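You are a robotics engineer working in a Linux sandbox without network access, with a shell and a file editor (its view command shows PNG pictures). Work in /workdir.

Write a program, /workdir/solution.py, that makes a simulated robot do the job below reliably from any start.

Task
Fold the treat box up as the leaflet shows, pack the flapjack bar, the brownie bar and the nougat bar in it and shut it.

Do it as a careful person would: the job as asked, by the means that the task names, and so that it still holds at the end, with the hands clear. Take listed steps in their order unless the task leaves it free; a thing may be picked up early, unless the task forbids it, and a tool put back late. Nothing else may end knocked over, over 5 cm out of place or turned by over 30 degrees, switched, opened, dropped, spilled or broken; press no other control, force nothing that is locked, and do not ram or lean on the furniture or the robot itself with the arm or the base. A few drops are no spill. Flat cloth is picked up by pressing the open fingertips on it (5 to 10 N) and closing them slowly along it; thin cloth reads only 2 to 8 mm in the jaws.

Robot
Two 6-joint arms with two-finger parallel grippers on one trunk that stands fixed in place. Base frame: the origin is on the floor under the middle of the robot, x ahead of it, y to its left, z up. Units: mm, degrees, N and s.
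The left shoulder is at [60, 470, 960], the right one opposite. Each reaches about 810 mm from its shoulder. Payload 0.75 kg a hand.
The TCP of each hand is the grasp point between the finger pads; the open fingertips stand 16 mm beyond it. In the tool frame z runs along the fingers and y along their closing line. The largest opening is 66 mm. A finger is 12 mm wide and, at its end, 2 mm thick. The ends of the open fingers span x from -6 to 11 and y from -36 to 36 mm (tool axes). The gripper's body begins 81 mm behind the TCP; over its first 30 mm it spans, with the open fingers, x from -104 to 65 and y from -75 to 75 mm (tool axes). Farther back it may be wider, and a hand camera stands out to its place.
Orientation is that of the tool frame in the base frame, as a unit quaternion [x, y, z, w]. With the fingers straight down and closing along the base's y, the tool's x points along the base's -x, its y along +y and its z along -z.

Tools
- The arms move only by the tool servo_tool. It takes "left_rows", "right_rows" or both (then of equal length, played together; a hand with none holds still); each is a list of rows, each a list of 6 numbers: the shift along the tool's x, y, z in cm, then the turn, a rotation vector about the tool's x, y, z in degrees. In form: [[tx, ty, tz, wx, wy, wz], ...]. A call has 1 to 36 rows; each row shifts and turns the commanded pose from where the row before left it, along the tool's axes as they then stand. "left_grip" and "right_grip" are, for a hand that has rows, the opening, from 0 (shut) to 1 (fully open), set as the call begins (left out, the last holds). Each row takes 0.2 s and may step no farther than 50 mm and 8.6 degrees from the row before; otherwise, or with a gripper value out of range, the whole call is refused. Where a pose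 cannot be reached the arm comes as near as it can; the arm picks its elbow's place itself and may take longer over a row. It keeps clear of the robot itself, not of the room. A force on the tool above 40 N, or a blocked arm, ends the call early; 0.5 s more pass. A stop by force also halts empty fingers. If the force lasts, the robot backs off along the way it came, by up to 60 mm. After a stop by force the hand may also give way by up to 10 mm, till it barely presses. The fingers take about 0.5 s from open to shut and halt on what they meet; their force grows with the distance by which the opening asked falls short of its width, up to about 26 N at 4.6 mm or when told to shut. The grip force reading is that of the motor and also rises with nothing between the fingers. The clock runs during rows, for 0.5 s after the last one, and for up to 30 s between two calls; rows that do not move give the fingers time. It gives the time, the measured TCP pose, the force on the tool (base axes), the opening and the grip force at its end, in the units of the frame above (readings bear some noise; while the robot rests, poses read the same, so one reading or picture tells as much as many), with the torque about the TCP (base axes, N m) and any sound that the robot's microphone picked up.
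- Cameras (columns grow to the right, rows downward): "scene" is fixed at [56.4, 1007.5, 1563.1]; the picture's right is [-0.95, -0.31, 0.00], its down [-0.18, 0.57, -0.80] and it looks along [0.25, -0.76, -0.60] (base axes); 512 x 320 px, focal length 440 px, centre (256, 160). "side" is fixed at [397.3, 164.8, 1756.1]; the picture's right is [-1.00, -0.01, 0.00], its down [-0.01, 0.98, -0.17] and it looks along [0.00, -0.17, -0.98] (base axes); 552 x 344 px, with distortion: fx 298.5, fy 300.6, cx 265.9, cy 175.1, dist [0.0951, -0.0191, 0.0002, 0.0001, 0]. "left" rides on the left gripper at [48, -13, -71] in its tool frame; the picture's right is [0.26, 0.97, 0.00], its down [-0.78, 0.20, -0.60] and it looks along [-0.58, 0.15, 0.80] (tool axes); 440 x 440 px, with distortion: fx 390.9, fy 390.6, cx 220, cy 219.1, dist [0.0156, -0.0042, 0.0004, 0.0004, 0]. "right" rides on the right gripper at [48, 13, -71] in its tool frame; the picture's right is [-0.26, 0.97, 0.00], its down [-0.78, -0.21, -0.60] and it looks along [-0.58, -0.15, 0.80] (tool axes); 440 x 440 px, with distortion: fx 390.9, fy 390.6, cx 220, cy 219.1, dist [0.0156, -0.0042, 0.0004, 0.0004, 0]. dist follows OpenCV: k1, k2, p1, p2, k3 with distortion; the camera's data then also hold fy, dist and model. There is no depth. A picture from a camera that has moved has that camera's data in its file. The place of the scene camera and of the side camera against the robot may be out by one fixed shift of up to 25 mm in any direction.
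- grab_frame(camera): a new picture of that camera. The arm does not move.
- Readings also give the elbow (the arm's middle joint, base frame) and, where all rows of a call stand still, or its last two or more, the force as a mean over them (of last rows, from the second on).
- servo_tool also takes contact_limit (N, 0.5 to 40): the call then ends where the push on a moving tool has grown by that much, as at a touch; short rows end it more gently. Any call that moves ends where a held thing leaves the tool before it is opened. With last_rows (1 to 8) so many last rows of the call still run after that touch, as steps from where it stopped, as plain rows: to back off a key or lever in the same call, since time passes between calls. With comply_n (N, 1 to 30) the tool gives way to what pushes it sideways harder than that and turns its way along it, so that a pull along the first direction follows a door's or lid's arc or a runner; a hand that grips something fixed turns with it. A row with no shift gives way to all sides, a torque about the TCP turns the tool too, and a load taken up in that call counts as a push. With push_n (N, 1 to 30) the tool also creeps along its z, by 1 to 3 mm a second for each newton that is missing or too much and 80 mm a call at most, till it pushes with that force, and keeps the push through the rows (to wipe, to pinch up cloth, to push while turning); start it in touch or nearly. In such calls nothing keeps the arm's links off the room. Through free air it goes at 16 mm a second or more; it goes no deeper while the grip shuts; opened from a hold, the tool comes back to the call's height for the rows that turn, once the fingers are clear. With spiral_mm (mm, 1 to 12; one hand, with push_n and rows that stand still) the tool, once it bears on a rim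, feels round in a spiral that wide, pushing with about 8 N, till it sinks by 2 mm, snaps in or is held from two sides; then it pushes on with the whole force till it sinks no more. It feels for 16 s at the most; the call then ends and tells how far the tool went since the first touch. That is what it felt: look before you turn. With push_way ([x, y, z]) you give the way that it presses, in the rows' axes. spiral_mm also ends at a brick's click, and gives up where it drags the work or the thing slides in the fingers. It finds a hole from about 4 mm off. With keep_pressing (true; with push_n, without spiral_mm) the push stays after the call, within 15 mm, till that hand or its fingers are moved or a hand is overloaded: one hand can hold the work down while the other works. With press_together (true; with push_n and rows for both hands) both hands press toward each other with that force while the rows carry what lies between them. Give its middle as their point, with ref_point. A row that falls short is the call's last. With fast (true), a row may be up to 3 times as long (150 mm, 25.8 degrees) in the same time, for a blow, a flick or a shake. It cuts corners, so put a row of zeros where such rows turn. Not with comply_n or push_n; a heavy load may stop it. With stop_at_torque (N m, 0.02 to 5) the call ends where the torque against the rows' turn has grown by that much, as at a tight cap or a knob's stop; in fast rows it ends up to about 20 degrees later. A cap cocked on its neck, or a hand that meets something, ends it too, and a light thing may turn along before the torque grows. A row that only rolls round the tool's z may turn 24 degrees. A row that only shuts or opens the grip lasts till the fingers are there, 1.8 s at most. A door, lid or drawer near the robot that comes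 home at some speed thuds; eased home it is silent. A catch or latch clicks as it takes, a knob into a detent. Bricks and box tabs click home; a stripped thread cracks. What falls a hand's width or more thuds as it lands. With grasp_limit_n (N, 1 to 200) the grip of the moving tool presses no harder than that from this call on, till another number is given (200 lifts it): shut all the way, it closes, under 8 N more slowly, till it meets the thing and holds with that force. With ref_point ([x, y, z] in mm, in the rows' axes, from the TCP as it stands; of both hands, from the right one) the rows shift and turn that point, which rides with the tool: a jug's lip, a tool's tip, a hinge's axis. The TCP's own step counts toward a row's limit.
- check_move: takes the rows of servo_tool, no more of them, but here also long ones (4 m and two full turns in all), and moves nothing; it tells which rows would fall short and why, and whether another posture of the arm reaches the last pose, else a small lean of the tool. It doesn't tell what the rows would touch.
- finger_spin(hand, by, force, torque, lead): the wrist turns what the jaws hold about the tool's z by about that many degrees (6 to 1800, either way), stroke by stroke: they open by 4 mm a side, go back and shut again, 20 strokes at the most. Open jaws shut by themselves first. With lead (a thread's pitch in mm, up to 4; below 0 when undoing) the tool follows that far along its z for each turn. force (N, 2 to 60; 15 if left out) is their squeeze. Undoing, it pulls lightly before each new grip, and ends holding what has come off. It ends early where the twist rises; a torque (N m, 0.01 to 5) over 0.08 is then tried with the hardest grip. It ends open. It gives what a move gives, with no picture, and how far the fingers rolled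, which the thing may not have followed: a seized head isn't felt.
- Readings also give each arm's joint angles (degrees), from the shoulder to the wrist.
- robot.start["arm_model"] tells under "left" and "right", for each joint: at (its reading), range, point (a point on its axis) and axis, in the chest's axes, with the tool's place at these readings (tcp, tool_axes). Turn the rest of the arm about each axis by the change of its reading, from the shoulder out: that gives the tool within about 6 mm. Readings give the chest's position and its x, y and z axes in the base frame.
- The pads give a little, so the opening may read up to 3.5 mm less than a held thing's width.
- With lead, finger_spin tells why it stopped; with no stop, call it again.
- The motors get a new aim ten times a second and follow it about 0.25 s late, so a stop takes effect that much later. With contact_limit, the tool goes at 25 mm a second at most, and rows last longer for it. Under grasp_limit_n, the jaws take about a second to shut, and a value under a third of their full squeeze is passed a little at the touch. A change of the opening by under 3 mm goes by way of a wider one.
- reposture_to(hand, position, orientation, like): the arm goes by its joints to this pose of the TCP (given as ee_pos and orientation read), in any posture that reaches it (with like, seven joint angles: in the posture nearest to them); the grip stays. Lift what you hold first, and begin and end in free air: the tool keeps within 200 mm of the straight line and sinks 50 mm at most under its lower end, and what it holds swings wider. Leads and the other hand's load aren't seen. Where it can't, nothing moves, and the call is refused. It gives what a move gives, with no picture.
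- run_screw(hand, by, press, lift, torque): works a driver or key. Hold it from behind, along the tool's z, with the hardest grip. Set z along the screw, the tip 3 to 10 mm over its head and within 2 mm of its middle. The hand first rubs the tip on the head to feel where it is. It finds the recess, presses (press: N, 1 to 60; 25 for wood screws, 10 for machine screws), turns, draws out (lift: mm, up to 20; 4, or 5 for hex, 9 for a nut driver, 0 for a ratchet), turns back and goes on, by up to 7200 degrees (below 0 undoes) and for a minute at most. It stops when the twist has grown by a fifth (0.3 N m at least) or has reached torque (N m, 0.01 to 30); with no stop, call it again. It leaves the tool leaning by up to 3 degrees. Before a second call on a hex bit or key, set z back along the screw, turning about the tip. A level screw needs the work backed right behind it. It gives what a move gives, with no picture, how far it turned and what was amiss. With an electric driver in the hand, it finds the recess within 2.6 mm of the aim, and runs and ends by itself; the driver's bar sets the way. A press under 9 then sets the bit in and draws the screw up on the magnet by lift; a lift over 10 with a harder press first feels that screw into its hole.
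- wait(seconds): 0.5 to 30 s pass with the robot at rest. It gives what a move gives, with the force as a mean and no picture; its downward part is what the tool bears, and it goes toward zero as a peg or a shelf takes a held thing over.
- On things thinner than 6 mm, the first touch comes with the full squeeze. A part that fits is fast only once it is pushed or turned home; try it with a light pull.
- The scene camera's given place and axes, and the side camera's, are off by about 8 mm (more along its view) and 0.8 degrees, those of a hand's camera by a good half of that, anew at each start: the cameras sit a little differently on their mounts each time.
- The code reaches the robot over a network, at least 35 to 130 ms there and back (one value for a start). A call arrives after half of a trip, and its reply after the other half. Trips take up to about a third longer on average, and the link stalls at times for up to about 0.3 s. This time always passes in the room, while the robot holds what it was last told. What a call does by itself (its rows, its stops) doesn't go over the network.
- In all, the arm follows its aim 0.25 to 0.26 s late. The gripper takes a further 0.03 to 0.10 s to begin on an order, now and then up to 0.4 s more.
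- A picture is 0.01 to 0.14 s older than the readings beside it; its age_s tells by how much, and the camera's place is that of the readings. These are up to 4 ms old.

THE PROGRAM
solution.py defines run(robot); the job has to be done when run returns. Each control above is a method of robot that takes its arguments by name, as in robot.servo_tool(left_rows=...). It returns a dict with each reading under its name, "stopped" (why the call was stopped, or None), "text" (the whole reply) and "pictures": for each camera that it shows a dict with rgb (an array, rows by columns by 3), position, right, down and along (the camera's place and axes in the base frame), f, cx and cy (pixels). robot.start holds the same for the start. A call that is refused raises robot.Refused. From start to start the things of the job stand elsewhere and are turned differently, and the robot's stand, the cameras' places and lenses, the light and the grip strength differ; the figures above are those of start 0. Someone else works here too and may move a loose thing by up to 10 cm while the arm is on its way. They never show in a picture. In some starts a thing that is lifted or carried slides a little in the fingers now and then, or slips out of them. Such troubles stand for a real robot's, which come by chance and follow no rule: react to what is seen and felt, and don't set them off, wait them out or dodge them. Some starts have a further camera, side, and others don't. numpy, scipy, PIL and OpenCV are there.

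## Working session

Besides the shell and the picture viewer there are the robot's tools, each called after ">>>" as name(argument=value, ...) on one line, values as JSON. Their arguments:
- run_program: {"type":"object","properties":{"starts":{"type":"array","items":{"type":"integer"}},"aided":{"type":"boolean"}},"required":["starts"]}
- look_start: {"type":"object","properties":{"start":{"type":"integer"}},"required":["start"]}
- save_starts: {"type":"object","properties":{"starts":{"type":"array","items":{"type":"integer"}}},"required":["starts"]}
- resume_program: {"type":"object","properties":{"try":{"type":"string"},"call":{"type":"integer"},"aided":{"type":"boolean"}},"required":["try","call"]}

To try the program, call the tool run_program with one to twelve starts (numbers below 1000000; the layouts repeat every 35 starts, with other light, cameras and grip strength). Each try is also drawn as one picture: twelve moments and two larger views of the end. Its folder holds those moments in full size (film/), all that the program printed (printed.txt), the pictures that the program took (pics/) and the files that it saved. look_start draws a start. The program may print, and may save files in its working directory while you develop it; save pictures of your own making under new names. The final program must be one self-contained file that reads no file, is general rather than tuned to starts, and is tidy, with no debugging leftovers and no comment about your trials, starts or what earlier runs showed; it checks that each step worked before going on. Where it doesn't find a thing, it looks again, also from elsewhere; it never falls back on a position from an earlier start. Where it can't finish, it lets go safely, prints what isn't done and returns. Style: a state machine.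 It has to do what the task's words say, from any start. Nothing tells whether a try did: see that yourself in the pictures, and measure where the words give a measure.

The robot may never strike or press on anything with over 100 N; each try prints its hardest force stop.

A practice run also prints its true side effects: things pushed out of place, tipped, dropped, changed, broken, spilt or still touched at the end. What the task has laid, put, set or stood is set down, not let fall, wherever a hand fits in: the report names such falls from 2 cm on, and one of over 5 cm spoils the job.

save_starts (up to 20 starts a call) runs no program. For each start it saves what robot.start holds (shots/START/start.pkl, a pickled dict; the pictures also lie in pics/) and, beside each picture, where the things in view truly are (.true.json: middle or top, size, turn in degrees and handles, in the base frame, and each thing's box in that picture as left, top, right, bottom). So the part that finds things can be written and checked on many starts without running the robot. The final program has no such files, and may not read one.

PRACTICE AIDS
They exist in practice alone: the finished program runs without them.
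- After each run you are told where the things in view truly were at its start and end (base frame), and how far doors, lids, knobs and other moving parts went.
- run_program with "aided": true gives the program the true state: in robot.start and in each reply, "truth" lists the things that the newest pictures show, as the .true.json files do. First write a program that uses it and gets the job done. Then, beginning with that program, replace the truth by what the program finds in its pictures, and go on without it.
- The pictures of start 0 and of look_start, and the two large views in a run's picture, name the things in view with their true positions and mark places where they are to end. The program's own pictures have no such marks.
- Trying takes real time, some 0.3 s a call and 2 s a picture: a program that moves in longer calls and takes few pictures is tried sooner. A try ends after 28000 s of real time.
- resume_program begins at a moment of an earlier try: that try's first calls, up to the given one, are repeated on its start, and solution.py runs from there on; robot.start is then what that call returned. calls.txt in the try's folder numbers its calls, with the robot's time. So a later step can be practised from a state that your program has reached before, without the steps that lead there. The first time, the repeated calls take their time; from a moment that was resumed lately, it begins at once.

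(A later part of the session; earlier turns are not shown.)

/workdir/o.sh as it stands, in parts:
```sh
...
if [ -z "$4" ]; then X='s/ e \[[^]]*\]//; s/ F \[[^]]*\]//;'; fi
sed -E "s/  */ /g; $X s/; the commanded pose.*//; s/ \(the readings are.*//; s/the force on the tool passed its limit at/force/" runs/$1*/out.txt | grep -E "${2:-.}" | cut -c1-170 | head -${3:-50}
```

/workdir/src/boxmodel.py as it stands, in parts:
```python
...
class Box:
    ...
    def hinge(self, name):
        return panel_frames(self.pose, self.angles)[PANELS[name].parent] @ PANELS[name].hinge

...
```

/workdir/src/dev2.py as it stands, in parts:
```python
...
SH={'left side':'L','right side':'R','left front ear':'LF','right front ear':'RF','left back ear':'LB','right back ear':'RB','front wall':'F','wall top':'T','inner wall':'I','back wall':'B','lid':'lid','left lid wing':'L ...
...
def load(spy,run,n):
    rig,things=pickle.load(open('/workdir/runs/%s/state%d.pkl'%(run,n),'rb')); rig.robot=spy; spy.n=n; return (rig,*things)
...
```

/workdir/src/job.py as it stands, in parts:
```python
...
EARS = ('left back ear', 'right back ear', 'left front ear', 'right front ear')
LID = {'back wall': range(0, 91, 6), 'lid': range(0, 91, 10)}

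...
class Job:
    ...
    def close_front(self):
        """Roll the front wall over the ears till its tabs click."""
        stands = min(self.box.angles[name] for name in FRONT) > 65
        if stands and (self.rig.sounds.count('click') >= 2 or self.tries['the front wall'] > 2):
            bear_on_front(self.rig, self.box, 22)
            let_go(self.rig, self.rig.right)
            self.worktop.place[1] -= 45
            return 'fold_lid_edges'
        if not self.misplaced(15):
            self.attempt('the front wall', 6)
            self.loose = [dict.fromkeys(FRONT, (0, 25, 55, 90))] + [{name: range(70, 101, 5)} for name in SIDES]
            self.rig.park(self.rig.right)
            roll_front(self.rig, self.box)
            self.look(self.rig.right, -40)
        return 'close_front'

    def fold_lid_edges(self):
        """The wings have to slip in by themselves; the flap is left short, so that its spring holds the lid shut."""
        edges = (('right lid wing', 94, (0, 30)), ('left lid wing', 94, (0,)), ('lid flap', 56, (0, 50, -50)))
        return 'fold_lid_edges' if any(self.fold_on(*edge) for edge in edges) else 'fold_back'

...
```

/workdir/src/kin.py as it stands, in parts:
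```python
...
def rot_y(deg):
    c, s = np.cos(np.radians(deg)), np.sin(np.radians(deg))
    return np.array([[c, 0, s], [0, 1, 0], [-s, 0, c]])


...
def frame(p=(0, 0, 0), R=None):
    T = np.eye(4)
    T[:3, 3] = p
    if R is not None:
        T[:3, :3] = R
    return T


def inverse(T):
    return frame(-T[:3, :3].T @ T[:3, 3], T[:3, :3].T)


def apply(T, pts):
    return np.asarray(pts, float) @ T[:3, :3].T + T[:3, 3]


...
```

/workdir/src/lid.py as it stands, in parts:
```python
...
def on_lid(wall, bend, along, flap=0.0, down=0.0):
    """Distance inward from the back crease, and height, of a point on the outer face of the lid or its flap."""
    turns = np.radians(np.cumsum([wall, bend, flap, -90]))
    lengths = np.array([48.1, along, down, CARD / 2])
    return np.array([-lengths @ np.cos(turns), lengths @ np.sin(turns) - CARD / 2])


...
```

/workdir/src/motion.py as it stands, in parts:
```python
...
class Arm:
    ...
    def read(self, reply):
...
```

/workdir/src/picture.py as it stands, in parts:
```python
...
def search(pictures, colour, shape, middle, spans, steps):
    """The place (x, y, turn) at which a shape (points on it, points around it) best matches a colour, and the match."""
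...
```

```bash
cd /workdir && cat src/kin.py src/eyes.py src/edges.py | cut -c1-220
```

```text
from collections import Counter, namedtuple
from itertools import permutations, product

import numpy as np
import cv2
from scipy.ndimage import gaussian_filter1d, map_coordinates, maximum_filter1d
from scipy.spatial import ConvexHull, cKDTree
from scipy.spatial.distance import cdist
from scipy.spatial.transform import Rotation as Rot

# ---------------------------------------------------------------- geometry

def rot_x(deg):
    c, s = np.cos(np.radians(deg)), np.sin(np.radians(deg))
    return np.array([[1, 0, 0], [0, c, -s], [0, s, c]])


def rot_y(deg):
    c, s = np.cos(np.radians(deg)), np.sin(np.radians(deg))
    return np.array([[c, 0, s], [0, 1, 0], [-s, 0, c]])


def rot_z(deg):
    c, s = np.cos(np.radians(deg)), np.sin(np.radians(deg))
    return np.array([[c, -s, 0], [s, c, 0], [0, 0, 1]])


def rot_vec(deg3):
    return cv2.Rodrigues(np.radians(np.asarray(deg3, float)))[0]


def vec_of(R):
    return np.degrees(Rot.from_matrix(R).as_rotvec())


def unit(v):
    v = np.asarray(v, float)
    return v / max(np.linalg.norm(v), 1e-12)


def frame(p=(0, 0, 0), R=None):
    T = np.eye(4)
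    T[:3, 3] = p
    if R is not None:
        T[:3, :3] = R
    return T


def inverse(T):
    return frame(-T[:3, :3].T @ T[:3, 3], T[:3, :3].T)


def apply(T, pts):
    return np.asarray(pts, float) @ T[:3, :3].T + T[:3, 3]


def wrap(deg):
    return (deg + 180.0) % 360.0 - 180.0


def blend(A, B, s):
    turn = vec_of(A[:3, :3].T @ B[:3, :3])
    return frame(A[:3, 3] + s * (B[:3, 3] - A[:3, 3]), A[:3, :3] @ rot_vec(s * turn))


def gap_between(A, B):
    return np.linalg.norm(A[:3, 3] - B[:3, 3]), np.linalg.norm(vec_of(A[:3, :3].T @ B[:3, :3]))


def inset(corners, points):
    """How far points lie inside the convex figure around some corners, in the plane."""
    sides = ConvexHull(corners[:, :2], qhull_options='QJ').equations
    return -(points[..., :2] @ sides[:, :2].T + sides[:, 2]).max(-1)


# ---------------------------------------------------------------- kinematics

UPPER_ARM = np.array([59.55, 0.0, 300.0])
FOREARM = 300.0
HAND = 199.74
JOINT_LOW = np.array([-175.0, -104.0, 15.0, -175.0, -105.0, -175.0])
JOINT_HIGH = np.array([175.0, 70.0, 178.0, 175.0, 126.0, 175.0])
JOINT_SIGN = {'left': np.array([-1, 1, 1, -1, 1, -1.0]), 'right': np.ones(6)}
SHOULDER = {'left': np.array([60.0, 470.0, 960.0]), 'right': np.array([60.0, -470.0, 960.0])}


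def read_joints(reply, hand):
    return np.delete(np.array(reply[hand + '_joint angles'], float), 2) * JOINT_SIGN[hand]


def arm_chain(shoulder, q):
    """The tool frame, and a point on and the direction of each joint's axis."""
    R0 = rot_z(q[0])
    R1 = R0 @ rot_y(q[1])
    elbow = shoulder + R1 @ UPPER_ARM
    R2 = R1 @ rot_y(q[2] - 90)
    wrist = elbow + R2[:, 0] * FOREARM
    R3 = R2 @ rot_x(q[3])
    R4 = R3 @ rot_y(q[4])
    tool = frame(wrist + R4[:, 0] * HAND, R4 @ rot_x(q[5]) @ rot_y(90))
    points = np.array([shoulder, shoulder, elbow, wrist, wrist, wrist])
    axes = np.array([R0[:, 2], R0[:, 1], R0[:, 1], R2[:, 0], R3[:, 1], R4[:, 0]])
    return tool, points, axes


def arm_joints(shoulder, T):
    """Joint angles for a tool frame, with the elbow up. Toward what is out of reach the arm is straight."""
    w = T[:3, 3] - HAND * T[:3, 2] - shoulder
    upper = np.linalg.norm(UPPER_ARM)
    reach = np.clip(np.linalg.norm(w), 20, upper + FOREARM - 1e-3)
    offset = np.degrees(np.arctan2(UPPER_ARM[0], UPPER_ARM[2]))
    at_shoulder = np.degrees(np.arccos((upper ** 2 + reach ** 2 - FOREARM ** 2) / (2 * upper * reach)))
    at_elbow = np.degrees(np.arccos((upper ** 2 + FOREARM ** 2 - reach ** 2) / (2 * upper * FOREARM)))
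    q0 = np.degrees(np.arctan2(w[1], w[0]))
    q1 = np.degrees(np.arctan2(np.hypot(w[0], w[1]), w[2])) - at_shoulder - offset
    q2 = 180 - at_elbow + offset
    W = (rot_z(q0) @ rot_y(q1 + q2 - 90)).T @ T[:3, :3] @ rot_y(-90)
    q4 = np.degrees(np.arccos(np.clip(W[0, 0], -1, 1)))
    q3 = np.degrees(np.arctan2(W[1, 0], -W[2, 0]))
    q5 = np.degrees(np.arctan2(W[0, 1], W[0, 2]))
    return np.array([q0, q1, q2, q3, q4, q5])
from edges import *

# ---------------------------------------------------------------- looking

ERROR_SIZES = np.array([5, 5, 2, 1, 0.5, 0.5, 2.5, 2, 2, 4, 4, 6, 0.4, 0.4, 0.4])
WORKTOP = grid_points(np.arange(270, 580, 10), np.arange(-200, 450, 10)) + [0, 0, TABLE]


def leaflet_shape(width=424.0, height=304.0, step=19.0):
    points = grid_points(np.arange(-1.5 * step, height + 2 * step, step), np.arange(-12.5, 13) * step)
    inside = (abs(points[:, 0] - height / 2) < height / 2) & (abs(points[:, 1]) < width / 2)
    points = np.where(points[:, :1] < 0, points, points @ rot_y(60))
    return points[inside], points[~inside]


def blank_and_table(box):
    return apply(box.pose, np.r_[BLANK_SHAPE[0][::3], BLANK_SHAPE[1]])


def bearing(arm, point):
    return np.degrees(np.arctan2(point[1] - arm.shoulder[1], point[0] - arm.shoulder[0]))


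class Eyes:
    """The cameras: where they sit (those of the hands in the tool frame) and how they tint things."""

    def __init__(self, rig):
        self.rig, self.casts = rig, {}
        self.cameras = {name: camera_frame(data) for name, data in rig.robot.start['pictures'].items()}
        self.fixed = [name for name in ('scene', 'side') if name in self.cameras]
        for arm in rig.arms:
            self.cameras[arm.name] = inverse(arm.pose) @ self.cameras[arm.name]

    def hand_camera(self, arm, q, errors):
        return arm.chain(q, errors)[0] @ nudged(self.cameras[arm.name], errors[9:])

    def grab(self, name, camera):
        return Picture(self.rig.robot.grab_frame(camera=name)['pictures'][name], camera, self.casts.get(name))

    def from_hand(self, arm):
        return self.grab(arm.name, self.hand_camera(arm, arm.q, arm.errors))

    def from_scene(self):
        return self.grab('scene', self.cameras['scene'])

    def from_afar(self):
        return [self.grab(name, self.cameras[name]) for name in self.fixed]

    def viewpoints(self, arm, target, distance):
        """Poses in which a hand's camera looks down at a target, each with its line of sight."""
        mount = self.cameras[arm.name]
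        for swing, lean, roll in product((-40, -20, 0, 20, 40), (5, 20, 33, 45), range(-135, 181, 45)):
            R = leaning(bearing(arm, target) + swing, lean, roll)
            sight = R @ mount[:3, :3] @ unit([0, -0.12, 1])
            if sight[2] < -0.62:
                yield frame(target - distance * sight - R @ mount[:3, 3], R), sight

    def look_at(self, arm, target, distance=370.0):
        """A picture from a hand over the target."""
        T, = self.rig.easiest(arm, [(8 * sight[0] ** 2 + 2 * sight[1] ** 2, [T]) for T, sight in self.viewpoints(arm, target, distance)],
                              as_balls(self.rig.box.raised_points(), 30))
        self.rig.park(self.rig.other(arm))
        self.rig.travel(arm, T, FULL_GAP)
        return self.from_hand(arm)

    def find_blank(self, box):
        """Find the flat blank with the fixed cameras."""
        pictures = self.from_afar()
        for name, picture in zip(self.fixed, pictures):
            self.learn_cast(name, [picture], WORKTOP)
        box.place, match = max((search(pictures, 'card', BLANK_SHAPE, [420, 60, turn], (200, 320, 90), (20, 20, 10))
                                for turn in (0, 180)), key=lambda found: found[1])
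        return match > 0.4

    def place_fixed_cameras(self, box):
        """Set the fixed cameras right by the flat blank, and find the leaflet. Gives their pictures."""
        pictures = self.from_afar()
        for name, picture in zip(self.fixed, pictures):
            if place_camera(picture, box, True) is not None:
                self.cameras[name] = picture.camera
                self.learn_cast(name, [picture], blank_and_table(box))
            picture.camera = self.cameras[name]
            self.rig.note('%s %s' % (name, getattr(picture, 'report', None)))
        place, _ = search(pictures, 'paper', leaflet_shape(), [650, 100, 0], (120, 255, 40), (15, 15, 8))
        self.rig.leaflet = apply(on_table(place), leaflet_shape()[0])
        return pictures

    def varied_views(self, arm, box, count):
        """Joint angles for views of the blank in postures that differ as much as they can."""
        poses = [T for along, distance in ((-60, 300), (40, 400), (190, 300))
                 for T, _ in self.viewpoints(arm, apply(box.pose, [0, along, 0]), distance)]
        poses = [T for T in poses if apply(T, TIP)[2] > TABLE + 110 and self.rig.strain(arm, [T], as_balls(self.rig.leaflet, 45)) < 0.1]
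        if len(poses) < count:
            raise Trouble('the %s hand cannot get a view of the blank' % arm.name)
        joints = np.array([arm.joints_for(T) for T in poses]) * [3, 2, 1.5, 1, 1.5, 0.5]
        chosen = [cdist(joints, [joints.mean(0)]).argmin()]
        while len(chosen) < count:
            chosen.append(cdist(joints, joints[chosen]).min(1).argmax())
        return [arm.joints_for(poses[i]) for i in sorted(chosen, key=lambda i: joints[i, 5])]

    def calibrate(self, box):
        """Learn the arms' errors and the blank's true place from views of the blank. Tells whether the views agree."""
        views = []
        for arm in self.rig.arms:
            for q in self.varied_views(arm, box, 10):
                self.rig.travel(arm, arm.chain(q)[0], FULL_GAP)
                self.rig.wait(0.5)
                views.append((arm, arm.q, self.from_hand(arm)))
            self.rig.park(arm)
        return self.fit_views(box, views)

    def fit_views(self, box, views):
        first, on_hand = box.place.copy(), []
        for arm in self.rig.arms:
            self.learn_cast(arm.name, [picture for by, _, picture in views if by is arm], blank_and_table(box))
        for arm, q, picture in views[::2]:
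            picture.camera = self.cameras[arm.name]
            weight = place_on_hand(picture)
            if weight is not None:
                on_hand.append((arm, None, picture.camera, whitening(weight, 1.0, 1.0)))
        for turn in range(3):
            sightings = []
            for arm, q, picture in views:
                picture.camera = self.hand_camera(arm, q, arm.errors)
                weight = place_camera(picture, box, turn == 0)
                if weight is not None:
                    sightings.append((arm, q, inverse(box.pose) @ picture.camera, whitening(weight, 0.4, 0.08)))
            for noise in (60, 15, 3)[turn:]:
                misses = self.adjust(box, first, sightings + on_hand, noise)
        for arm in self.rig.arms:
            self.learn_cast(arm.name, [picture for by, _, picture in views if by is arm], blank_and_table(box))
        self.rig.note('misses %s' % np.round(misses, 1))
        return all(sum(miss < 9 and by is arm for miss, (by, *_) in zip(misses, sightings)) >= 7 for arm in self.rig.arms)

    def learn_cast(self, name, pictures, points):
        self.casts[name] = cast_of(pictures, points) or self.casts.get(name)
        for picture in pictures:
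            picture.sort_colours(self.casts[name])

    def adjust(self, box, first, sightings, noise):
        """Fit the errors and the blank's place to where the cameras were sighted. Gives how ill each sighting fits."""
        arms = self.rig.arms

        def misses(change):
            errors = {arm: arm.errors + part for arm, part in zip(arms, change[:30].reshape(2, 15))}
            place, rows = box.place + change[30:], []
            for arm, q, seen, weight in sightings:
                miss = inverse(seen) @ (nudged(self.cameras[arm.name], errors[arm][9:]) if q is None else
                                        inverse(on_table(place, CARD / 2)) @ self.hand_camera(arm, q, errors[arm]))
                rows.append(weight @ np.r_[miss[:3, 3], np.degrees(miss[[2, 0, 1], [1, 2, 0]])])
            return np.concatenate(rows + [errors[arm] / ERROR_SIZES for arm in arms] + [(place - first) / [25, 25, 2]])

        change, _, left = refine(misses, 33, np.full(33, 1000.0), noise)
        box.place = box.place + change[30:]
        for arm, part in zip(arms, change[:30].reshape(2, 15)):
            arm.errors = arm.errors + part
            arm.goal = arm.chain(arm.goal_q)[0]
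        return np.linalg.norm(left[:6 * len(sightings)].reshape(-1, 6), axis=1)


def whitening(weight, shift, turn):
    """What scales a camera's miss to its usual size, given the weight of the evidence and a least doubt."""
    return np.linalg.inv(np.linalg.cholesky(np.linalg.inv(weight + 0.01 * np.eye(6)) + np.diag(np.repeat([shift, turn], 3) ** 2)))
from picture import *

# ---------------------------------------------------------------- the box in pictures

def blank_map():
    """The number (from 1) of the panel at each square millimetre of the flat blank."""
    numbers = np.zeros((1000, 1000), np.uint8)
    for number, panel in enumerate(PANELS.values()):
        cv2.fillPoly(numbers, [np.int32(np.rint(panel.outline[:, :2] + 500))], number + 1)
    return numbers


def panel_at(points):
    column, row = np.moveaxis(np.clip(np.rint(points[..., :2] + 500), 0, 999).astype(int), -1, 0)
    return BLANK_MAP[row, column]


def blank_edges(step=5.0):
    """Rows of: panel, whether on its crease, a point on its edge, the direction along it and the direction out."""
    rows = []
    for number, (name, panel) in enumerate(PANELS.items()):
        children = [i + 1 for i, other in enumerate(PANELS.values()) if other.parent == name]
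        for a, b in zip(panel.outline, np.roll(panel.outline, -1, 0)):
            along, count = unit(b - a), int(np.linalg.norm(b - a) / step)
            outward = np.cross(along, [0, 0, 1])
            for point in np.linspace(a, b, 2 * count + 1)[1::2]:
                if panel_at(point + 2 * outward) not in children:
                    on_crease = panel.parent is not None and abs(apply(inverse(panel.hinge), point)[0]) < 0.1
                    rows.append([number, on_crease, *point, *along, *outward])
    return np.array(rows)


BLANK_MAP = blank_map()
BLANK_EDGES = blank_edges()
NEAR_BLANK = grid_points(np.arange(-420, 420, 20.0), np.arange(-420, 480, 20.0)) @ rot_z(20)


def shape_of(inside):
    """Of the points near the blank, those inside a figure and those just around it."""
    return NEAR_BLANK[inside], NEAR_BLANK[~inside & (cdist(NEAR_BLANK, NEAR_BLANK[inside]).min(1) < 30)]


BLANK_SHAPE = shape_of(panel_at(NEAR_BLANK) > 0)


def hits_card(frames, eye, points, within=np.inf):
    """Whether the lines of sight to some points meet the card, up to so many times their length."""
    hit = np.zeros(len(points), bool)
    for number, T in enumerate(frames):
        start, ways = apply(inverse(T), eye), (points - eye) @ T[:3, :3]
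        share = -start[2] / (ways[:, 2] + 1e-9)
        hit |= (share > 0) & (share < within) & (panel_at(start + share[:, None] * ways) == number + 1)
    return hit


def frames_of(box):
    return np.array(list(panel_frames(box.pose, box.angles).values()))


def trace_box(picture, box, reach, kinds, panels=PANELS):
    """The box's edges as found near where they should show: panel, point on it, pixel, direction across, strength, kind."""
    frames, eye = frames_of(box), picture.camera[:3, 3]
    edges = BLANK_EDGES[np.array([name in panels for name in PANELS])[BLANK_EDGES[:, 0].astype(int)]]
    panel, on_crease = edges[:, 0].astype(int), edges[:, 1] > 0
    turns = frames[panel, :3, :3]
    points, along, outward = [np.einsum('nij,nj->ni', turns, edges[:, i:i + 3]) for i in (2, 5, 8)]
    points += frames[panel, :3, 3]
    sight, normal = points - eye, turns[:, :, 2]
    far = np.linalg.norm(sight, axis=1)
    aside = np.cross(along, sight)
    aside *= (np.sign(np.sum(aside * outward, 1)) / np.linalg.norm(aside, axis=1))[:, None]
    clear = ~hits_card(frames, eye, points + aside * (3 + 3 * far / picture.focal[0])[:, None])
    flat = np.array([name in WIDE_CREASES and abs(box.angles[name]) < 4 for name in PANELS])[panel]
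    folded = np.array([name in CREASES and abs(box.angles[name]) > 25 for name in PANELS])[panel]
    facing = np.where(on_crease, -np.sum(normal * sight, 1), np.sum(normal * aside, 1))
    offset = CARD / 2 * np.where((on_crease & clear)[:, None], aside, normal * np.sign(facing)[:, None])
    seen = ~hits_card(frames, eye, points + offset, 1 - 6 / far)
    sorts = {'outline': clear, 'crease': on_crease & flat & ~clear,
             'shade': ~clear & np.where(on_crease, folded, points[:, 2] > TABLE + 10)}
    found = []
    for kind in kinds:
        use = np.flatnonzero(seen & sorts[kind])
        pixels, across, strength = picture.trace(kind, (points + offset)[use], along[use], aside[use], reach)
        local = edges[use, 2:5] + np.einsum('nji,nj->ni', turns[use], offset[use])
        found.append(np.c_[panel[use], local, pixels, across, strength, np.full(len(use), kind == 'shade')][strength >= 0])
    return np.concatenate(found)


WIDE_CREASES = [name for name in CREASES if name not in FRONT]


def edge_misses(picture, camera, frames, found):
    T = frames[found[:, 0].astype(int)]
    points = np.einsum('nij,nj->ni', T[:, :3, :3], found[:, 1:4]) + T[:, :3, 3]
    return np.sum((picture.project(points, camera) - found[:, 4:6]) * found[:, 6:8], 1)


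def place_camera(picture, box, roughly_known):
    """Put a picture's camera where the flat blank shows it to be. Gives the weight of that evidence, or None."""
    if roughly_known:
        seeming, _ = search([picture], 'card', BLANK_SHAPE, box.place, (60, 60, 9), (12, 12, 3))
        picture.camera = box.pose @ inverse(on_table(seeming, CARD / 2)) @ picture.camera
    frames, scale = frames_of(box), picture.scale_at(box.pose[:3, 3])
    for reach in np.maximum(np.array([16, 10] * roughly_known + [7, 4, 4]) * min(scale, 1.1), 2.5):
        found = trace_box(picture, box, reach, ['outline'] + ['crease'] * bool(reach < 8 and scale > 0.7))
        found = found[found[:, 8] > 1]
        if len(found) < 50:
            return None
        change, weight, left = refine(lambda x: edge_misses(picture, nudged(picture.camera, x), frames, found),
                                      6, [10, 10, 10, 2, 2, 2], reach / 5)
        picture.camera = nudged(picture.camera, change)
    picture.report = (len(found), np.median(np.abs(left)))
    return weight if np.median(np.abs(left)) < 0.6 else None


def agreement(pictures, box, panels=PANELS):
    """How many points of the box's edges show where they should, and how many should."""
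    frames, shown, due = frames_of(box), 0.0, 1e-6
    for picture in pictures:
        found = trace_box(picture, box, 4, ('outline', 'shade'), panels)
        worth = np.where(found[:, 9] > 0, 0.5, 1)
        shown += worth @ ((found[:, 8] > 1) * np.exp(-(edge_misses(picture, picture.camera, frames, found) / 2.5) ** 2))
        due += worth.sum()
    return shown, due


def fit_box(pictures, box, doubts, reaches):
    """Refine the box's place, and the angles that are in doubt, by its edges."""
    def changed(change):
        return box.but(box.place + change[:3], {name: box.angles[name] + by for name, by in zip(doubts, change[3:])})

    def misses(change):
        frames = frames_of(changed(change))
        return np.concatenate([edge_misses(picture, picture.camera, frames, rows) * (rows[:, 8] > 1) / (1 + rows[:, 9])
                               for picture, rows in zip(pictures, found)])

    scales = [picture.scale_at(box.pose[:3, 3]) for picture in pictures]
    for reach in reaches:
        found = [trace_box(picture, box, max(reach * scale, 2.5), ['outline'] + ['shade', 'crease'][:(reach < 7) * (1 + (scale > 0.7))])
                 for picture, scale in zip(pictures, scales)]
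        box = changed(refine(misses, 3 + len(doubts), [10, 10, 3, *doubts.values()], reach / 5)[0])
    return box


def track_box(pictures, box, loose, spans=(48, 48, 9)):
    """The box as the pictures show it: a little elsewhere, and each loose group of panels at one of some angles."""
    shadow = hits_card(frames_of(box), pictures[0].camera[:3, 3], apply(box.pose, NEAR_BLANK))
    place, _ = search(pictures[:1], 'card', shape_of(shadow), box.place, spans, (12, 12, 3))
    box = max((fit_box(pictures, guess, {}, (12, 8, 5)) for guess in (box, box.but(place))), key=lambda b: agreement(pictures, b)[0])
    for group in loose:
        moving = [name for name in PANELS if any(name in carried_by(first) for first in group)]
        box = max((box.but(box.place, dict(zip(group, angles))) for angles in product(*group.values())),
                  key=lambda b: np.dot(agreement(pictures, b, moving), (1, -0.3)))
    doubts = {name: 1.0 for name in CREASES if box.angles[name] > 10}
    return fit_box(pictures, box, {**doubts, **{name: 8.0 for group in loose for name in group}}, (5, 4, 3))


def fingertip_edges():
    """Points on the open fingers' outline, with the directions along and out of it (tool frame)."""
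    rows = []
    for s in (1, -1):
        rows += [[x, s * 33, 16, 1, 0, 0, 0, -s, 1] for x in np.linspace(0.6, 6.4, 8)]
        for corner, along, outward, length in (([-1.3, s * 33, 16], [-0.352, s * 0.096, -1], [-1, -s, 0], 24),
                                               ([8.4, s * 35.5, 16], [0.212, s * 0.409, -1], [1, 0, 0], 12)):
            rows += [[*(corner + back * np.array(along)), *along, *outward] for back in np.linspace(2, length, 10)]
    return np.split(np.array(rows), 3, axis=1)


def place_on_hand(picture):
    """Put a picture's camera where the open fingers show it to be on the hand. Gives the weight of that evidence."""
    points, along, outward = fingertip_edges()
    for reach in (60, 40, 25, 15, 8, 4, 3):
        pixels, across, strength = picture.trace('finger', points, along, outward, reach)
        change, weight, left = refine(lambda x: np.sum((picture.project(points, nudged(picture.camera, x)) - pixels) * across, 1)
                                      * (strength > 1), 6, [4, 4, 4, *[0.05 if reach > 10 else 0.2] * 3], reach / 4)
        picture.camera = nudged(picture.camera, change)
    picture.report = np.mean((strength > 1) & (np.abs(left) < 0.7))
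    return weight if np.mean((strength > 1) & (np.abs(left) < 0.7)) > 0.7 else None
```

```bash
cd /workdir && sed -n '/^## 902/,$p' runs/062_start11/out.txt | sed -E 's/  */ /g; s/; the commanded pose.*//; s/ \(the readings are.*//' | cut -c1-190 | head -75; echo; grep -h -B2 "force on" runs/062_start{5,10,12,21,34}/out.txt | sed -E 's/  */ /g; s/; the commanded pose.*//; s/ \(the readings are.*//' | cut -c1-170 | head -60
```

```text
## 902 pack_bars t=1925 real 1615
## 902 shut_box t=1925 real 1615
907 lid up e [3.7 4.4 0.4] g 65.7/0 F [-6 8 3] [396, 31] 1 B=90 lid=57 RW=96 flap=45
908 astride e [2.9 1.4 0.8] g 46.0/1 F [ 2 -1 5] [396, 31] 1 B=90 lid=58 RW=96 flap=45
910 right out e [-0. -1.3 -0.6] g 0.0/20 F [-5 -5 1] [396, 31] 1 B=90 lid=59 LW=102 RW=96 flap=45
911 tuck e [-0.7 -0.2 -1.1] g 0.0/20 F [0 2 3] [396, 31] 1 B=90 lid=59 LW=102 RW=96 flap=45
911 e [ 1.8 3. -0.9] g 46.1/1 F [ 2 -1 6] [396, 31] 1 B=90 lid=59 LW=102 RW=96 flap=45
912 tuck e [-1.7 1.1 0.3] g 0.0/20 F [-6 -6 4] [396, 31] 1 B=90 lid=60 LW=102 RW=96 flap=52
912 e [ 1.5 3.2 -1.2] g 45.9/0 F [1 0 2] [396, 31] 1 B=90 lid=60 LW=102 RW=96 flap=52
913 tuck e [-1.1 0.6 1.5] g 0.0/20 F [-5 -7 4] [396, 31] 1 B=89 lid=62 LW=102 RW=96 flap=62
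913 e [ 1.4 3.7 -1.5] g 45.6/0 F [ 1 -1 3] [396, 31] 1 B=89 lid=62 LW=102 RW=96 flap=62
914 tuck e [-1.4 1. 2.4] g 0.0/20 F [-4 -9 4] [396, 31] 1 B=85 lid=68 LW=102 RW=96 flap=63
914 e [ 1.9 5.4 -2.3] g 45.9/1 F [0 2 4] [396, 31] 1 B=85 lid=68 LW=102 RW=96 flap=63
915 tuck e [ 0.5 -1.7 2.1] g 0.0/20 F [ -6 -12 6] [397, 32] 1 B=84 lid=69 LW=102 RW=96 flap=76
915 e [ 2.6 7.4 -3.2] g 45.9/1 F [1 2 4] [397, 32] 1 B=84 lid=69 LW=102 RW=96 flap=76
916 tuck e [ 0.1 -0.2 2.5] g 0.0/20 F [ 1 -4 6] [397, 34] 0 B=85 lid=74 RW=96 flap=79
916 e [ 3. 8.2 -2.4] g 46.5/2 F [-2 5 7] [397, 34] 0 B=85 lid=74 RW=96 flap=79
917 tuck e [ 0.2 -0.7 0.8] g 0.0/20 F [ 1 -6 4] [397, 35] 0 B=86 lid=79 RW=95 flap=79
917 e [ 3.4 8.2 -2.4] g 46.7/2 F [-2 4 9] [397, 35] 0 B=86 lid=79 RW=95 flap=79
918 tuck e [ 0.9 1.6 13.5] g 0.0/20 F [ -5 -14 16] [397, 36] 0 B=86 lid=80 RW=95 flap=77
918 e [4. 8.3 0.4] g 46.5/3 F [-5 8 13] [397, 36] 0 B=86 lid=80 RW=95 flap=77
919 tuck e [ 4.7 4.1 24. ] g 0.0/20 F [-11 -20 23] [400, 38] 1 B=86 lid=81 RW=95 flap=77
919 e [ 7.1 10.7 2.8] g 46.5/2 F [-4 10 15] [400, 38] 1 B=86 lid=81 RW=95 flap=77
921 right out e [ 5.5 8.8 -2. ] g 46.3/1 F [-2 4 6] [401, 38] 1 B=89 lid=86 RW=95 flap=48
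922 shut e [5.6 7.8 0.9] g 47.1/4 F [-4 7 20] [401, 38] 1 B=90 lid=86 RW=95 flap=33
924 pressed e [6.3 7.6 0.3] g 47.7/5 F [-1 4 25] [401, 38] 1 B=91 lid=87 RW=95 flap=23
927 lid released e [3.2 3.6 0.1] g 51.6/0 F [ 0 2 -4] [401, 31] 1 B=69 lid=58 LW=101 RW=95 flap=39
932 LOOK [400 24 0] [ 0.2 -2.8 0.1] T=90/66 I=89/76 B=59/50 lid=53/55 flap=40/50 0.80
## 932 shut_box t=1993 real 1681
 !! 938 ['stopped in row 18 (left hand): the force on the tool passed its limit at 40 N
938 lid up e [0. 0. 0.] g 65.7/0 F [1 0 1] [422, 20] -6 B=62 lid=62 LW=101 RW=95
939 astride e [ 4.3 8.3 -4.1] g 45.8/1 F [-1 4 6] [410, -10] -2 B=61 lid=62 LW=101
941 right out e [-0.8 -0.3 -4.3] g 0.0/20 F [-6 -5 2] [410, -11] -2 B=61 lid=62 LW=101 RW=95 flap=40
942 tuck e [-1.7 0.1 -3.6] g 0.0/20 F [1 2 3] [410, -11] -2 B=62 lid=62 LW=101 RW=95 flap=40
942 e [ 3. 8.2 -5.5] g 45.8/0 F [1 2 4] [410, -11] -2 B=62 lid=62 LW=101 RW=95 flap=40
943 tuck e [-2. 1.4 -3.7] g 0.0/20 F [-6 -5 3] [410, -11] -2 B=62 lid=62 LW=101 RW=95 flap=40
943 e [ 2.7 8.2 -5.9] g 45.8/0 F [1 2 5] [410, -11] -2 B=62 lid=62 LW=101 RW=95 flap=40
944 tuck e [-4.3 4.3 -2.5] g 0.0/20 F [-6 -4 4] [410, -11] -2 B=62 lid=62 LW=101 RW=95 flap=40
944 e [ 2.6 8.4 -6. ] g 45.8/0 F [1 2 5] [410, -11] -2 B=62 lid=62 LW=101 RW=95 flap=40
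945 tuck e [-7.7 6.6 -0.6] g 0.0/20 F [-4 -6 3] [410, -11] -2 B=62 lid=62 LW=101 RW=95 flap=40
945 e [ 2.2 8.1 -6.1] g 45.8/0 F [1 3 4] [410, -11] -2 B=62 lid=62 LW=101 RW=95 flap=40
946 tuck e [-10.3 9.7 -1.1] g 0.0/20 F [-5 -6 3] [410, -11] -2 B=62 lid=62 LW=101 RW=95 flap=40
946 e [ 2.1 8.1 -6.1] g 45.8/0 F [1 3 4] [410, -11] -2 B=62 lid=62 LW=101 RW=95 flap=40
947 tuck e [-12.9 10.7 -0.7] g 0.0/20 F [1 1 2] [409, -17] -1 B=61 lid=62 LW=101 flap=40
947 e [-1.7 6.4 -6.4] g 45.8/0 F [-2 4 6] [409, -17] -1 B=61 lid=62 LW=101 flap=40
948 tuck e [-12.4 11.4 0.2] g 0.0/20 F [1 2 3] [410, -20] 0 B=61 lid=62 LW=101 flap=40
948 e [-1.9 5.7 -5.3] g 45.8/0 F [0 2 6] [410, -20] 0 B=61 lid=62 LW=101 flap=40
949 tuck e [-12.7 10.7 0.1] g 0.0/20 F [0 1 3] [410, -22] 0 B=60 lid=62 LW=101 flap=40
949 e [-1.9 5.4 -4.8] g 45.8/0 F [-2 4 7] [410, -22] 0 B=60 lid=62 LW=101 flap=40
950 tuck e [-11.8 11.4 0. ] g 0.0/20 F [-4 -4 4] [411, -25] 0 B=60 lid=62 LW=101
950 e [-1.6 5.2 -4.6] g 45.8/0 F [1 2 6] [411, -25] 0 B=60 lid=62 LW=101
952 right out e [-1.8 5.5 -5.4] g 45.8/1 F [0 2 5] [411, -25] 0 B=60 lid=62 flap=40
953 shut e [ -8.6 9.2 -19.2] g 45.8/0 F [ 2 -1 2] [411, -33] 1 B=52 lid=53 LW=101
955 pressed e [-12.1 12.6 -26.7] g 45.1/0 F [2 0 9] [411, -33] 1 B=52 lid=53
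958 lid released e [-2.2 -0.5 -1.2] g 52.1/0 F [-1 0 -4] [411, -34] 1 B=52 lid=49 LW=101 RW=95 flap=40
963 LOOK [410 -30 0] [ 0.4 6.8 -0. ] T=91/66 B=52/53 lid=49/49 flap=40/50 0.77
969 LOOK [409 -41 0] [-0.8 -4.1 -0.2] T=91/66 I=88/76 B=52/50 lid=49/49 flap=40/46 0.76
974 LOOK [409 -39 0] [-0. -2. -0.1] T=91/65 B=52/53 lid=49/46 flap=40/50 0.78
## 974 shut_box t=2102 real 1786
979 lid up e [29.3 14.3 30.1] g 65.3/0 F [-14 26 25] [430, -44] -6 B=63 lid=62 LW=101 RW=95
980 astride e [29.3 5.7 32.5] g 46.7/3 F [ 4 5 23] [430, -44] -6 B=64 lid=62 LW=101 RW=95
982 right out e [ 0. -1.4 -0.9] g 0.0/19 F [-6 -3 1] [430, -45] -6 B=68 lid=60 LW=104 RW=97 flap=40
983 tuck e [-1. -0.5 -1.4] g 0.0/19 F [1 0 3] [429, -45] -6 B=68 lid=60 LW=105 RW=98 flap=40
983 e [26.3 7.3 22.6] g 46.4/3 F [ 3 4 14] [429, -45] -6 B=68 lid=60 LW=105 RW=98 flap=40
984 tuck e [-1.4 1.6 -0.2] g 0.0/19 F [-5 -3 3] [429, -45] -6 B=69 lid=60 LW=106 RW=99 flap=40
984 e [25.6 7.8 21.1] g 46.3/2 F [ 5 3 13] [429, -45] -6 B=69 lid=60 LW=106 RW=99 flap=40
985 tuck e [-3.5 4.3 1.2] g 0.0/19 F [-5 -5 3] [429, -46] -6 B=69 lid=60 LW=106 RW=100 flap=40
985 e [25.3 8. 19.9] g 46.3/2 F [ 5 3 13] [429, -46] -6 B=69 lid=60 LW=106 RW=100 flap=40
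986 tuck e [-6.6 7.9 1.2] g 0.0/20 F [-5 -3 4] [429, -46] -6 B=70 lid=59 LW=107 RW=101 flap=40
986 e [24.5 7.8 19. ] g 46.1/2 F [ 5 2 11] [429, -46] -6 B=70 lid=59 LW=107 RW=101 flap=40
987 tuck e [-9. 10.4 2.3] g 0.0/19 F [-6 -5 2] [429, -46] -6 B=70 lid=59 LW=108 RW=102 flap=40
987 e [24. 8.2 17.6] g 46.1/2 F [ 5 3 11] [429, -46] -6 B=70 lid=59 LW=108 RW=102 flap=40
988 tuck e [-11.2 10.7 1.9] g 0.0/19 F [0 2 3] [429, -46] -6 B=71 lid=60 LW=113 RW=108 flap=40
988 e [23.6 7.2 21. ] g 46.8/4 F [ 0 6 18] [429, -46] -6 B=71 lid=60 LW=113 RW=108 flap=40
989 tuck e [-11.1 11.1 1.8] g 0.0/19 F [1 2 3] [429, -46] -6 B=72 lid=60 LW=115 RW=110 flap=40

## 266 fold_sides t=565 real 441
266 == left side left 60 -1 (0, 0) [388, 63] 0 L=81 R=82
 !! 281 ['stopped in row 1 (left hand): the force on the tool passed its limit at 42 N
--
749 level e [-4.9 0.4 -0.7] g 38.9/32 F [-8 -9 0] [400, 61] 0 tilt1 L=82 R=82 LF=89 RF=91 F=65 T=14 I=95
750 opened e [-4.8 0.4 -0.5] g 38.9/32 F [-7 -8 0] [400, 61] 0 tilt1 L=82 R=82 LF=89 RF=91 F=65 T=14 I=95
 !! 752 ['stopped in row 1 (right hand): the force on the tool passed its limit at 40 N
--
## 256 fold_sides t=511 real 400
256 == right side left -60 -1 (0, 0) [397, 90] 0 R=68
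 !! 268 ['stopped in row 2 (left hand): the force on the tool passed its limit at 45 N
--
328 LOOK [396 65 1] [-0.2 0.3 0.1] R=76/77 LF=-4/25 RB=88/88 0.95
## 328 fold_ears t=645 real 492
 !! 335 ['stopped in row 9 (right hand): the force on the tool passed its limit at 40 N
--
551 == right lid wing left 30 -1 (0, 0) [391, 23] -1 LW=0 RW=18 flap=0
560 shut 60.9 lean -0.7 e [-3. 0.3 -1.4] g 64.8/8 F [13 -5 25] [389, 23] 0 LW=0 RW=18 flap=0
 !! 561 ['stopped in row 24 (left hand): the force on the tool passed its limit at 40 N
--
## 223 fold_sides t=401 real 324
223 == left side left 60 -1 (0, 0) [399, 81] -2 L=48 R=83 RF=-5 RB=-5
 !! 241 ['stopped in row 1 (left hand): the force on the tool passed its limit at 44 N
--
## 251 fold_sides t=443 real 356
251 == left side left 60 -1 (0, 0) [403, 80] -3 L=76 R=83 LF=-2 RF=-5 LB=-2 RB=-5
 !! 267 ['stopped in row 1 (left hand): the force on the tool passed its limit at 43 N
--
339 LOOK [408 71 -3] [ 0.2 -0.2 0. ] R=76/77 LF=-34/1 RB=90/90 0.94
## 339 fold_ears t=642 real 501
 !! 346 ['stopped in row 17 (right hand): the force on the tool passed its limit at 40 N
--
663 == right lid wing left 30 -1 (0, 0) [390, 32] 0 LW=0 RW=24 flap=0
671 shut 60.9 lean -0.5 e [-0.6 0. -1.9] g 60.8/10 F [12 -4 27] [390, 32] 0 LW=0 RW=24 flap=0
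 !! 672 ['stopped in row 25 (left hand): the force on the tool passed its limit at 40 N
--
1009 LOOK [393 33 0] [ 0.6 1. -0. ] LB=89/83 T=92/81 I=87/75 B=88/89 lid=95/80 flap=85/53 0.78
## 1009 shut_box t=2044 real 1649
 !! 1014 ['stopped in row 1 (left hand): the force on the tool passed its limit at 40 N
```

```bash
cd /workdir && for s in 21:840 34:973; do sed -n "/^## ${s#*:} shut/,\$p" runs/062_start${s%:*}/out.txt | sed -E 's/  */ /g; s/; the commanded pose.*//; s/ \(the readings are.*//; s/ LW=[0-9]+//; s/ RW=[0-9]+//' | cut -c1-190 | head -36; done; ls runs/062_start11/pics | tail -20; cat runs/062_start11/printed.txt | tail -5
```

```text
## 840 shut_box t=1762 real 1412
846 lid up e [3. 5.2 0.3] g 65.5/0 F [-6 8 3] [390, 6] 1 B=90 lid=56 flap=46
847 astride e [1.7 2.1 0.6] g 46.1/1 F [ 3 -3 4] [390, 6] 1 B=90 lid=57 flap=46
849 right out e [-0.2 -1.8 -0.9] g 0.0/20 F [-6 -6 2] [390, 6] 1 B=90 lid=58 flap=46
850 tuck e [-0.4 0.5 -0.2] g 0.0/19 F [1 0 3] [390, 7] 1 B=90 lid=58 flap=46
850 e [ 1.1 2.4 -0.3] g 46.1/0 F [2 0 2] [390, 7] 1 B=90 lid=58 flap=46
851 tuck e [0.7 0.4 0.2] g 0.0/20 F [-4 -6 4] [390, 7] 1 B=90 lid=58 flap=59
851 e [ 1.2 3.1 -0.7] g 45.7/0 F [2 0 3] [390, 7] 1 B=90 lid=58 flap=59
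852 tuck e [ 1.2 -0.4 0.5] g 0.0/19 F [-5 -7 4] [390, 7] 1 B=89 lid=60 flap=71
852 e [ 1. 3.4 -0.9] g 45.4/0 F [2 0 3] [390, 7] 1 B=89 lid=60 flap=71
853 tuck e [ 1.5 -1. -0.2] g 0.0/20 F [ -5 -11 4] [390, 7] 1 B=88 lid=62 flap=88
853 e [ 1. 4.5 -1.3] g 45.4/0 F [1 2 4] [390, 7] 1 B=88 lid=62 flap=88
854 tuck e [ 1.9 -2.4 -0.5] g 0.0/20 F [ -6 -11 3] [390, 7] 1 B=87 lid=63 flap=106
854 e [ 1.1 5.3 -1.5] g 45.4/0 F [0 3 7] [390, 7] 1 B=87 lid=63 flap=106
855 tuck e [1.8 0.4 0.9] g 0.0/20 F [ 1 -4 3] [390, 7] 1 B=84 lid=70 flap=106
855 e [ 1.5 6.1 -0. ] g 46.1/1 F [-7 7 10] [390, 7] 1 B=84 lid=70 flap=106
856 tuck e [1.6 1.1 2.4] g 0.0/19 F [ 1 -4 3] [390, 8] 1 B=85 lid=75 flap=109
856 e [1.5 4.9 0.5] g 46.8/2 F [-3 4 10] [390, 8] 1 B=85 lid=75 flap=109
857 tuck e [1.8 0.2 1.3] g 0.0/20 F [ 1 -3 3] [390, 8] 1 B=86 lid=81 flap=110
857 e [1.8 4.7 0.2] g 46.8/3 F [-2 3 8] [390, 8] 1 B=86 lid=81 flap=110
858 tuck e [ 1.9 0.1 -0.3] g 0.0/20 F [ -5 -10 5] [390, 9] 1 B=87 lid=85 flap=110
858 e [ 2. 5. -0.4] g 46.8/3 F [-2 3 8] [390, 9] 1 B=87 lid=85 flap=110
860 right out e [ 1.9 5. -0.8] g 46.4/2 F [-2 4 8] [390, 9] 1 B=87 lid=85 flap=91
861 shut e [ 1.4 4.8 -3.1] g 46.8/3 F [-2 2 13] [390, 9] 1 B=88 lid=95 flap=85
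863 pressed e [ 1.8 4.7 -3.4] g 47.5/5 F [-2 3 22] [390, 9] 1 B=88 lid=95 flap=85
866 lid released e [0.7 2.3 2.2] g 51.5/0 F [ 0 0 -5] [390, 9] 1 B=88 lid=95 flap=85
871 LOOK [391 14 1] [-1.2 -1.9 0.2] T=90/47 I=89/79 B=88/85 lid=95/91 flap=85/54 0.71
877 LOOK [392 14 1] [ 0.6 -1.8 -0.1] LB=89/84 T=90/47 I=89/79 B=88/85 lid=95/91 flap=85/52 0.80
## 877 shut_box t=1852 real 1480
877 TROUBLE the left arm finds no posture for its move [390, 9] 1 B=88 lid=95 flap=85
## 877 recover t=1852 real 1480
883 LOOK [394 14 1] [ 2.3 -2. -0.1] LB=89/82 RB=89/84 T=90/48 I=89/79 B=88/84 lid=95/93 flap=85/55 0.86
## 883 shut_box t=1872 real 1490
## END 885 done real 1495 cpu 40
## 973 shut_box t=1955 real 1580
978 lid up e [4.1 3.1 0.2] g 65.9/0 F [-6 7 2] [398, 30] 0 B=90 lid=57 flap=49
979 astride e [3.4 1.4 0.3] g 46.0/1 F [-1 1 5] [398, 30] 0 B=90 lid=58 flap=49
981 right out e [ 1.4 -0.2 -1.4] g 0.0/23 F [-6 -6 2] [398, 30] 0 B=90 lid=59 flap=49
982 tuck e [-1.2 2.3 -1.7] g 0.0/23 F [0 1 3] [398, 30] 0 B=90 lid=59 flap=49
982 e [ 3.1 1.5 -0.4] g 46.0/1 F [-1 1 5] [398, 30] 0 B=90 lid=59 flap=49
983 tuck e [-0. 0.7 -1.4] g 0.0/23 F [-5 -6 4] [398, 30] 0 B=90 lid=60 flap=59
983 e [ 2.9 1.8 -0.7] g 46.0/0 F [0 1 4] [398, 30] 0 B=90 lid=60 flap=59
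984 tuck e [-0.1 0.8 -1. ] g 0.0/23 F [-4 -8 4] [398, 31] 0 B=89 lid=61 flap=74
984 e [ 3.1 2.1 -1. ] g 45.6/0 F [-2 2 6] [398, 31] 0 B=89 lid=61 flap=74
985 tuck e [ 0.1 -1. -1. ] g 0.0/23 F [ -6 -10 5] [398, 31] 0 B=88 lid=63 flap=87
985 e [ 3.2 3.5 -1.3] g 45.6/0 F [-1 2 5] [398, 31] 0 B=88 lid=63 flap=87
986 tuck e [ 0.3 -1.3 -1.2] g 0.0/23 F [ -6 -13 4] [399, 31] 0 B=87 lid=64 flap=108
986 e [ 3.5 4.5 -1.5] g 45.6/0 F [-1 5 7] [399, 31] 0 B=87 lid=64 flap=108
987 tuck e [0.8 1.1 0.4] g 0.0/23 F [ 2 -4 5] [399, 31] 0 B=85 lid=72 flap=110
987 e [ 3.7 4.5 -0.3] g 46.0/1 F [-2 3 8] [399, 31] 0 B=85 lid=72 flap=110
988 tuck e [0.7 1.2 1.8] g 0.0/24 F [ 1 -3 4] [399, 31] 0 B=85 lid=76 flap=110
988 e [ 4.1 3.8 -0.1] g 46.4/2 F [0 2 8] [399, 31] 0 B=85 lid=76 flap=110
989 tuck e [-0.1 1.2 1.5] g 0.0/23 F [ 1 -4 4] [398, 32] 0 B=86 lid=81 flap=111
989 e [ 4.3 4.2 -0.2] g 46.4/3 F [1 1 7] [398, 32] 0 B=86 lid=81 flap=111
990 tuck e [-0.9 1.2 0.4] g 0.0/23 F [-5 -8 4] [398, 34] -1 B=87 lid=85 flap=109
990 e [ 4.1 4.9 -0.5] g 46.4/2 F [-1 2 8] [398, 34] -1 B=87 lid=85 flap=109
992 right out e [ 4.3 4.8 -1. ] g 46.4/2 F [-1 2 6] [398, 34] -1 B=87 lid=86 flap=91
993 shut e [ 3.1 5.4 -2.6] g 46.8/3 F [-5 4 16] [398, 34] 0 B=88 lid=94 flap=85
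995 pressed e [ 3.5 4.5 -3.3] g 47.6/5 F [-2 3 22] [398, 34] 0 B=89 lid=93 flap=87
998 lid released e [5. 2. 0.6] g 52.3/0 F [ 1 0 -5] [398, 33] -1 B=88 lid=95 flap=85
1003 LOOK [393 30 0] [ 0.2 -1.2 0.2] T=92/81 I=87/75 B=88/86 lid=95/86 flap=85/52 0.63
1009 LOOK [393 33 0] [ 0.6 1. -0. ] LB=89/83 T=92/81 I=87/75 B=88/89 lid=95/80 flap=85/53 0.78
## 1009 shut_box t=2044 real 1649
 !! 1014 ['stopped in row 1 (left hand): the force on the tool passed its limit at 40 N
1014 TROUBLE the left arm met something on its way [398, 33] -1 B=90 lid=92 flap=87
## 1014 recover t=2061 real 1663
1025 LOOK [394 22 -1] [2.8 0.6 0. ] LB=89/84 T=94/81 I=86/75 B=88/88 lid=95/90 flap=84/53 0.81
## 1025 shut_box t=2084 real 1681
## END 1027 done real 1687 cpu 38
937_right.json
937_right.png
939_right.json
939_right.png
940_scene.json
940_scene.png
945_left.json
945_left.png
946_scene.json
946_scene.png
950_right.json
950_right.png
951_scene.json
951_scene.png
969_scene.json
969_scene.png
980_right.json
980_right.png
981_scene.json
981_scene.png
Giving up on shutting the lid. Not done: shut box.
```

```bash
cd /workdir && cat > t30.py <<'E'
import sys,pickle,re; sys.path.insert(0,'src')
from job import *
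from dev2 import *
for s,n in ((11,902),(21,840),(34,973)):
    j=pickle.load(open('runs/062_start%d/job%d.pkl'%(s,n),'rb')); box=j.box; rig=j.rig
    front=box.hinge('front wall'); flap=box.angles['lid flap']
    path = [(60, angle) for angle in np.linspace(flap, 110, 5)] + [(66, 110), (72, 110), (78, 110), (82, 110)]
    spots = [on_lid(90, bend - 2, 163, angle, TUCK_SPOT) * [-1, 1] + [172 + 4 * (angle - flap) / (110 - flap), 2] for bend, angle in  path]
    L=open('runs/062_start%d/out.txt'%s).read()
    print(s,flap,[l for l in L[:L.index('## %d shut'%n)].split('\n') if 'LOOK' in l][-1][:60])
    L=[l for l in L[L.index('## %d shut'%n):].split('\n') if ' tuck ' in l][:9]
    for sp,l in zip(spots,L):
        e=np.array(re.search(r'e \[([^]]*)\]',l).group(1).split(),float)
        c=np.array(re.search(r'\[(\d+), (-?\d+)\]',l).groups(),float)+.5
        t=box.but(np.r_[apply(rig.G,[*c,741.5])[:2],box.place[2]],{k:float(re.search(' %s=(\d+)'%SH[k],l).group(1)) for k in ('back wall','lid','lid flap')})
        p=apply(front,[sp[0],0,sp[1]+1.5])+e
        F=t.hinge('lid flap')@frame(R=rot_y(t.angles['lid flap']))
        print('  ',sp,apply(inverse(F),p),[t.angles[k] for k in ('back wall','lid','lid flap')],(t.place-box.place)[1].round(1))
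E
python3 t30.py
```

```text
11 51.68380244819464 902 LOOK [394  28   0] [-0.6  1.4 -0. ] T=86/65 B=40/34 lid=
   [ 10.7 128.3] [-25.6  -1.8  -2.9] [90.0, 59.0, 45.0] 2.5
   [ 14.1 122.7] [-19.9  -2.8  -2.5] [90.0, 60.0, 52.0] 2.5
   [ 18.8 117.9] [-15.6  -2.2  -2.7] [89.0, 62.0, 62.0] 2.5
   [ 24.7 114.2] [-9.5 -2.5 -2.2] [85.0, 68.0, 63.0] 2.5
   [ 31.3 111.8] [-9.4 -1.6 -1. ] [84.0, 69.0, 76.0] 3.5
   [25.5 96.3] [-8.  -2.  -1.5] [85.0, 74.0, 79.0] 5.5
   [21.3 80.3] [-9.  -1.9 -1.2] [86.0, 79.0, 79.0] 6.5
   [18.9 64. ] [-10.   -1.2  -1.1] [86.0, 80.0, 77.0] 7.5
   [18.2 53. ] [-7.7 -0.5 -1.8] [86.0, 81.0, 77.0] 9.5
21 50.20393981459862 840 LOOK [391  13   1] [-0.3 -0.9 -0.1] RF=90/84 T=84/46 lid
   [ 10.5 128.9] [-26.4  -1.5  -2.2] [90.0, 58.0, 46.0] 2.2
   [ 13.9 123.1] [-24.8  -0.4  -1.8] [90.0, 58.0, 59.0] 2.2
   [ 18.6 118.1] [-21.7   0.1  -2.6] [89.0, 60.0, 71.0] 2.2
   [ 24.6 114.3] [-18.4   0.4  -3.1] [88.0, 62.0, 88.0] 2.2
   [ 31.3 111.8] [-18.1   0.7  -3.6] [87.0, 63.0, 106.0] 2.2
   [25.5 96.3] [-21.6   0.7  -4.4] [84.0, 70.0, 106.0] 2.2
   [21.3 80.3] [-19.5   0.5  -4.7] [85.0, 75.0, 109.0] 3.2
   [18.9 64. ] [-17.5   0.7  -4.1] [86.0, 81.0, 110.0] 3.2
   [18.2 53. ] [-16.1   0.8  -3.7] [87.0, 85.0, 110.0] 4.2
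34 52.41818515513978 973 LOOK [393  29   0] [ 0.2 -0.8  0. ] T=89/81 I=90/75 0.83
   [ 10.8 128. ] [-21.4  -1.4  -2.5] [90.0, 59.0, 49.0] 0.7
   [ 14.2 122.5] [-19.   -0.1  -2.5] [90.0, 60.0, 59.0] 0.7
   [ 19.  117.8] [-18.5  -0.2  -2.2] [89.0, 61.0, 74.0] 1.7
   [ 24.8 114.1] [-16.   -0.   -2.1] [88.0, 63.0, 87.0] 1.7
   [ 31.3 111.8] [-15.6  -0.8  -1.9] [87.0, 64.0, 108.0] 1.7
   [25.5 96.3] [-13.5  -0.3  -1.8] [85.0, 72.0, 110.0] 1.7
   [21.3 80.3] [-17.3  -0.4  -2.8] [85.0, 76.0, 110.0] 1.7
   [18.9 64. ] [-17.4  -0.2  -2.9] [86.0, 81.0, 111.0] 2.7
   [18.2 53. ] [-15.6  -1.   -2.7] [87.0, 85.0, 109.0] 4.7/workdir/t30.py:15: SyntaxWarning: invalid escape sequence '\d'
  t=box.but(np.r_[apply(rig.G,[*c,741.5])[:2],box.place[2]],{k:float(re.search(' %s=(\d+)'%SH[k],l).group(1)) for k in ('back wall','lid','lid flap')})
```

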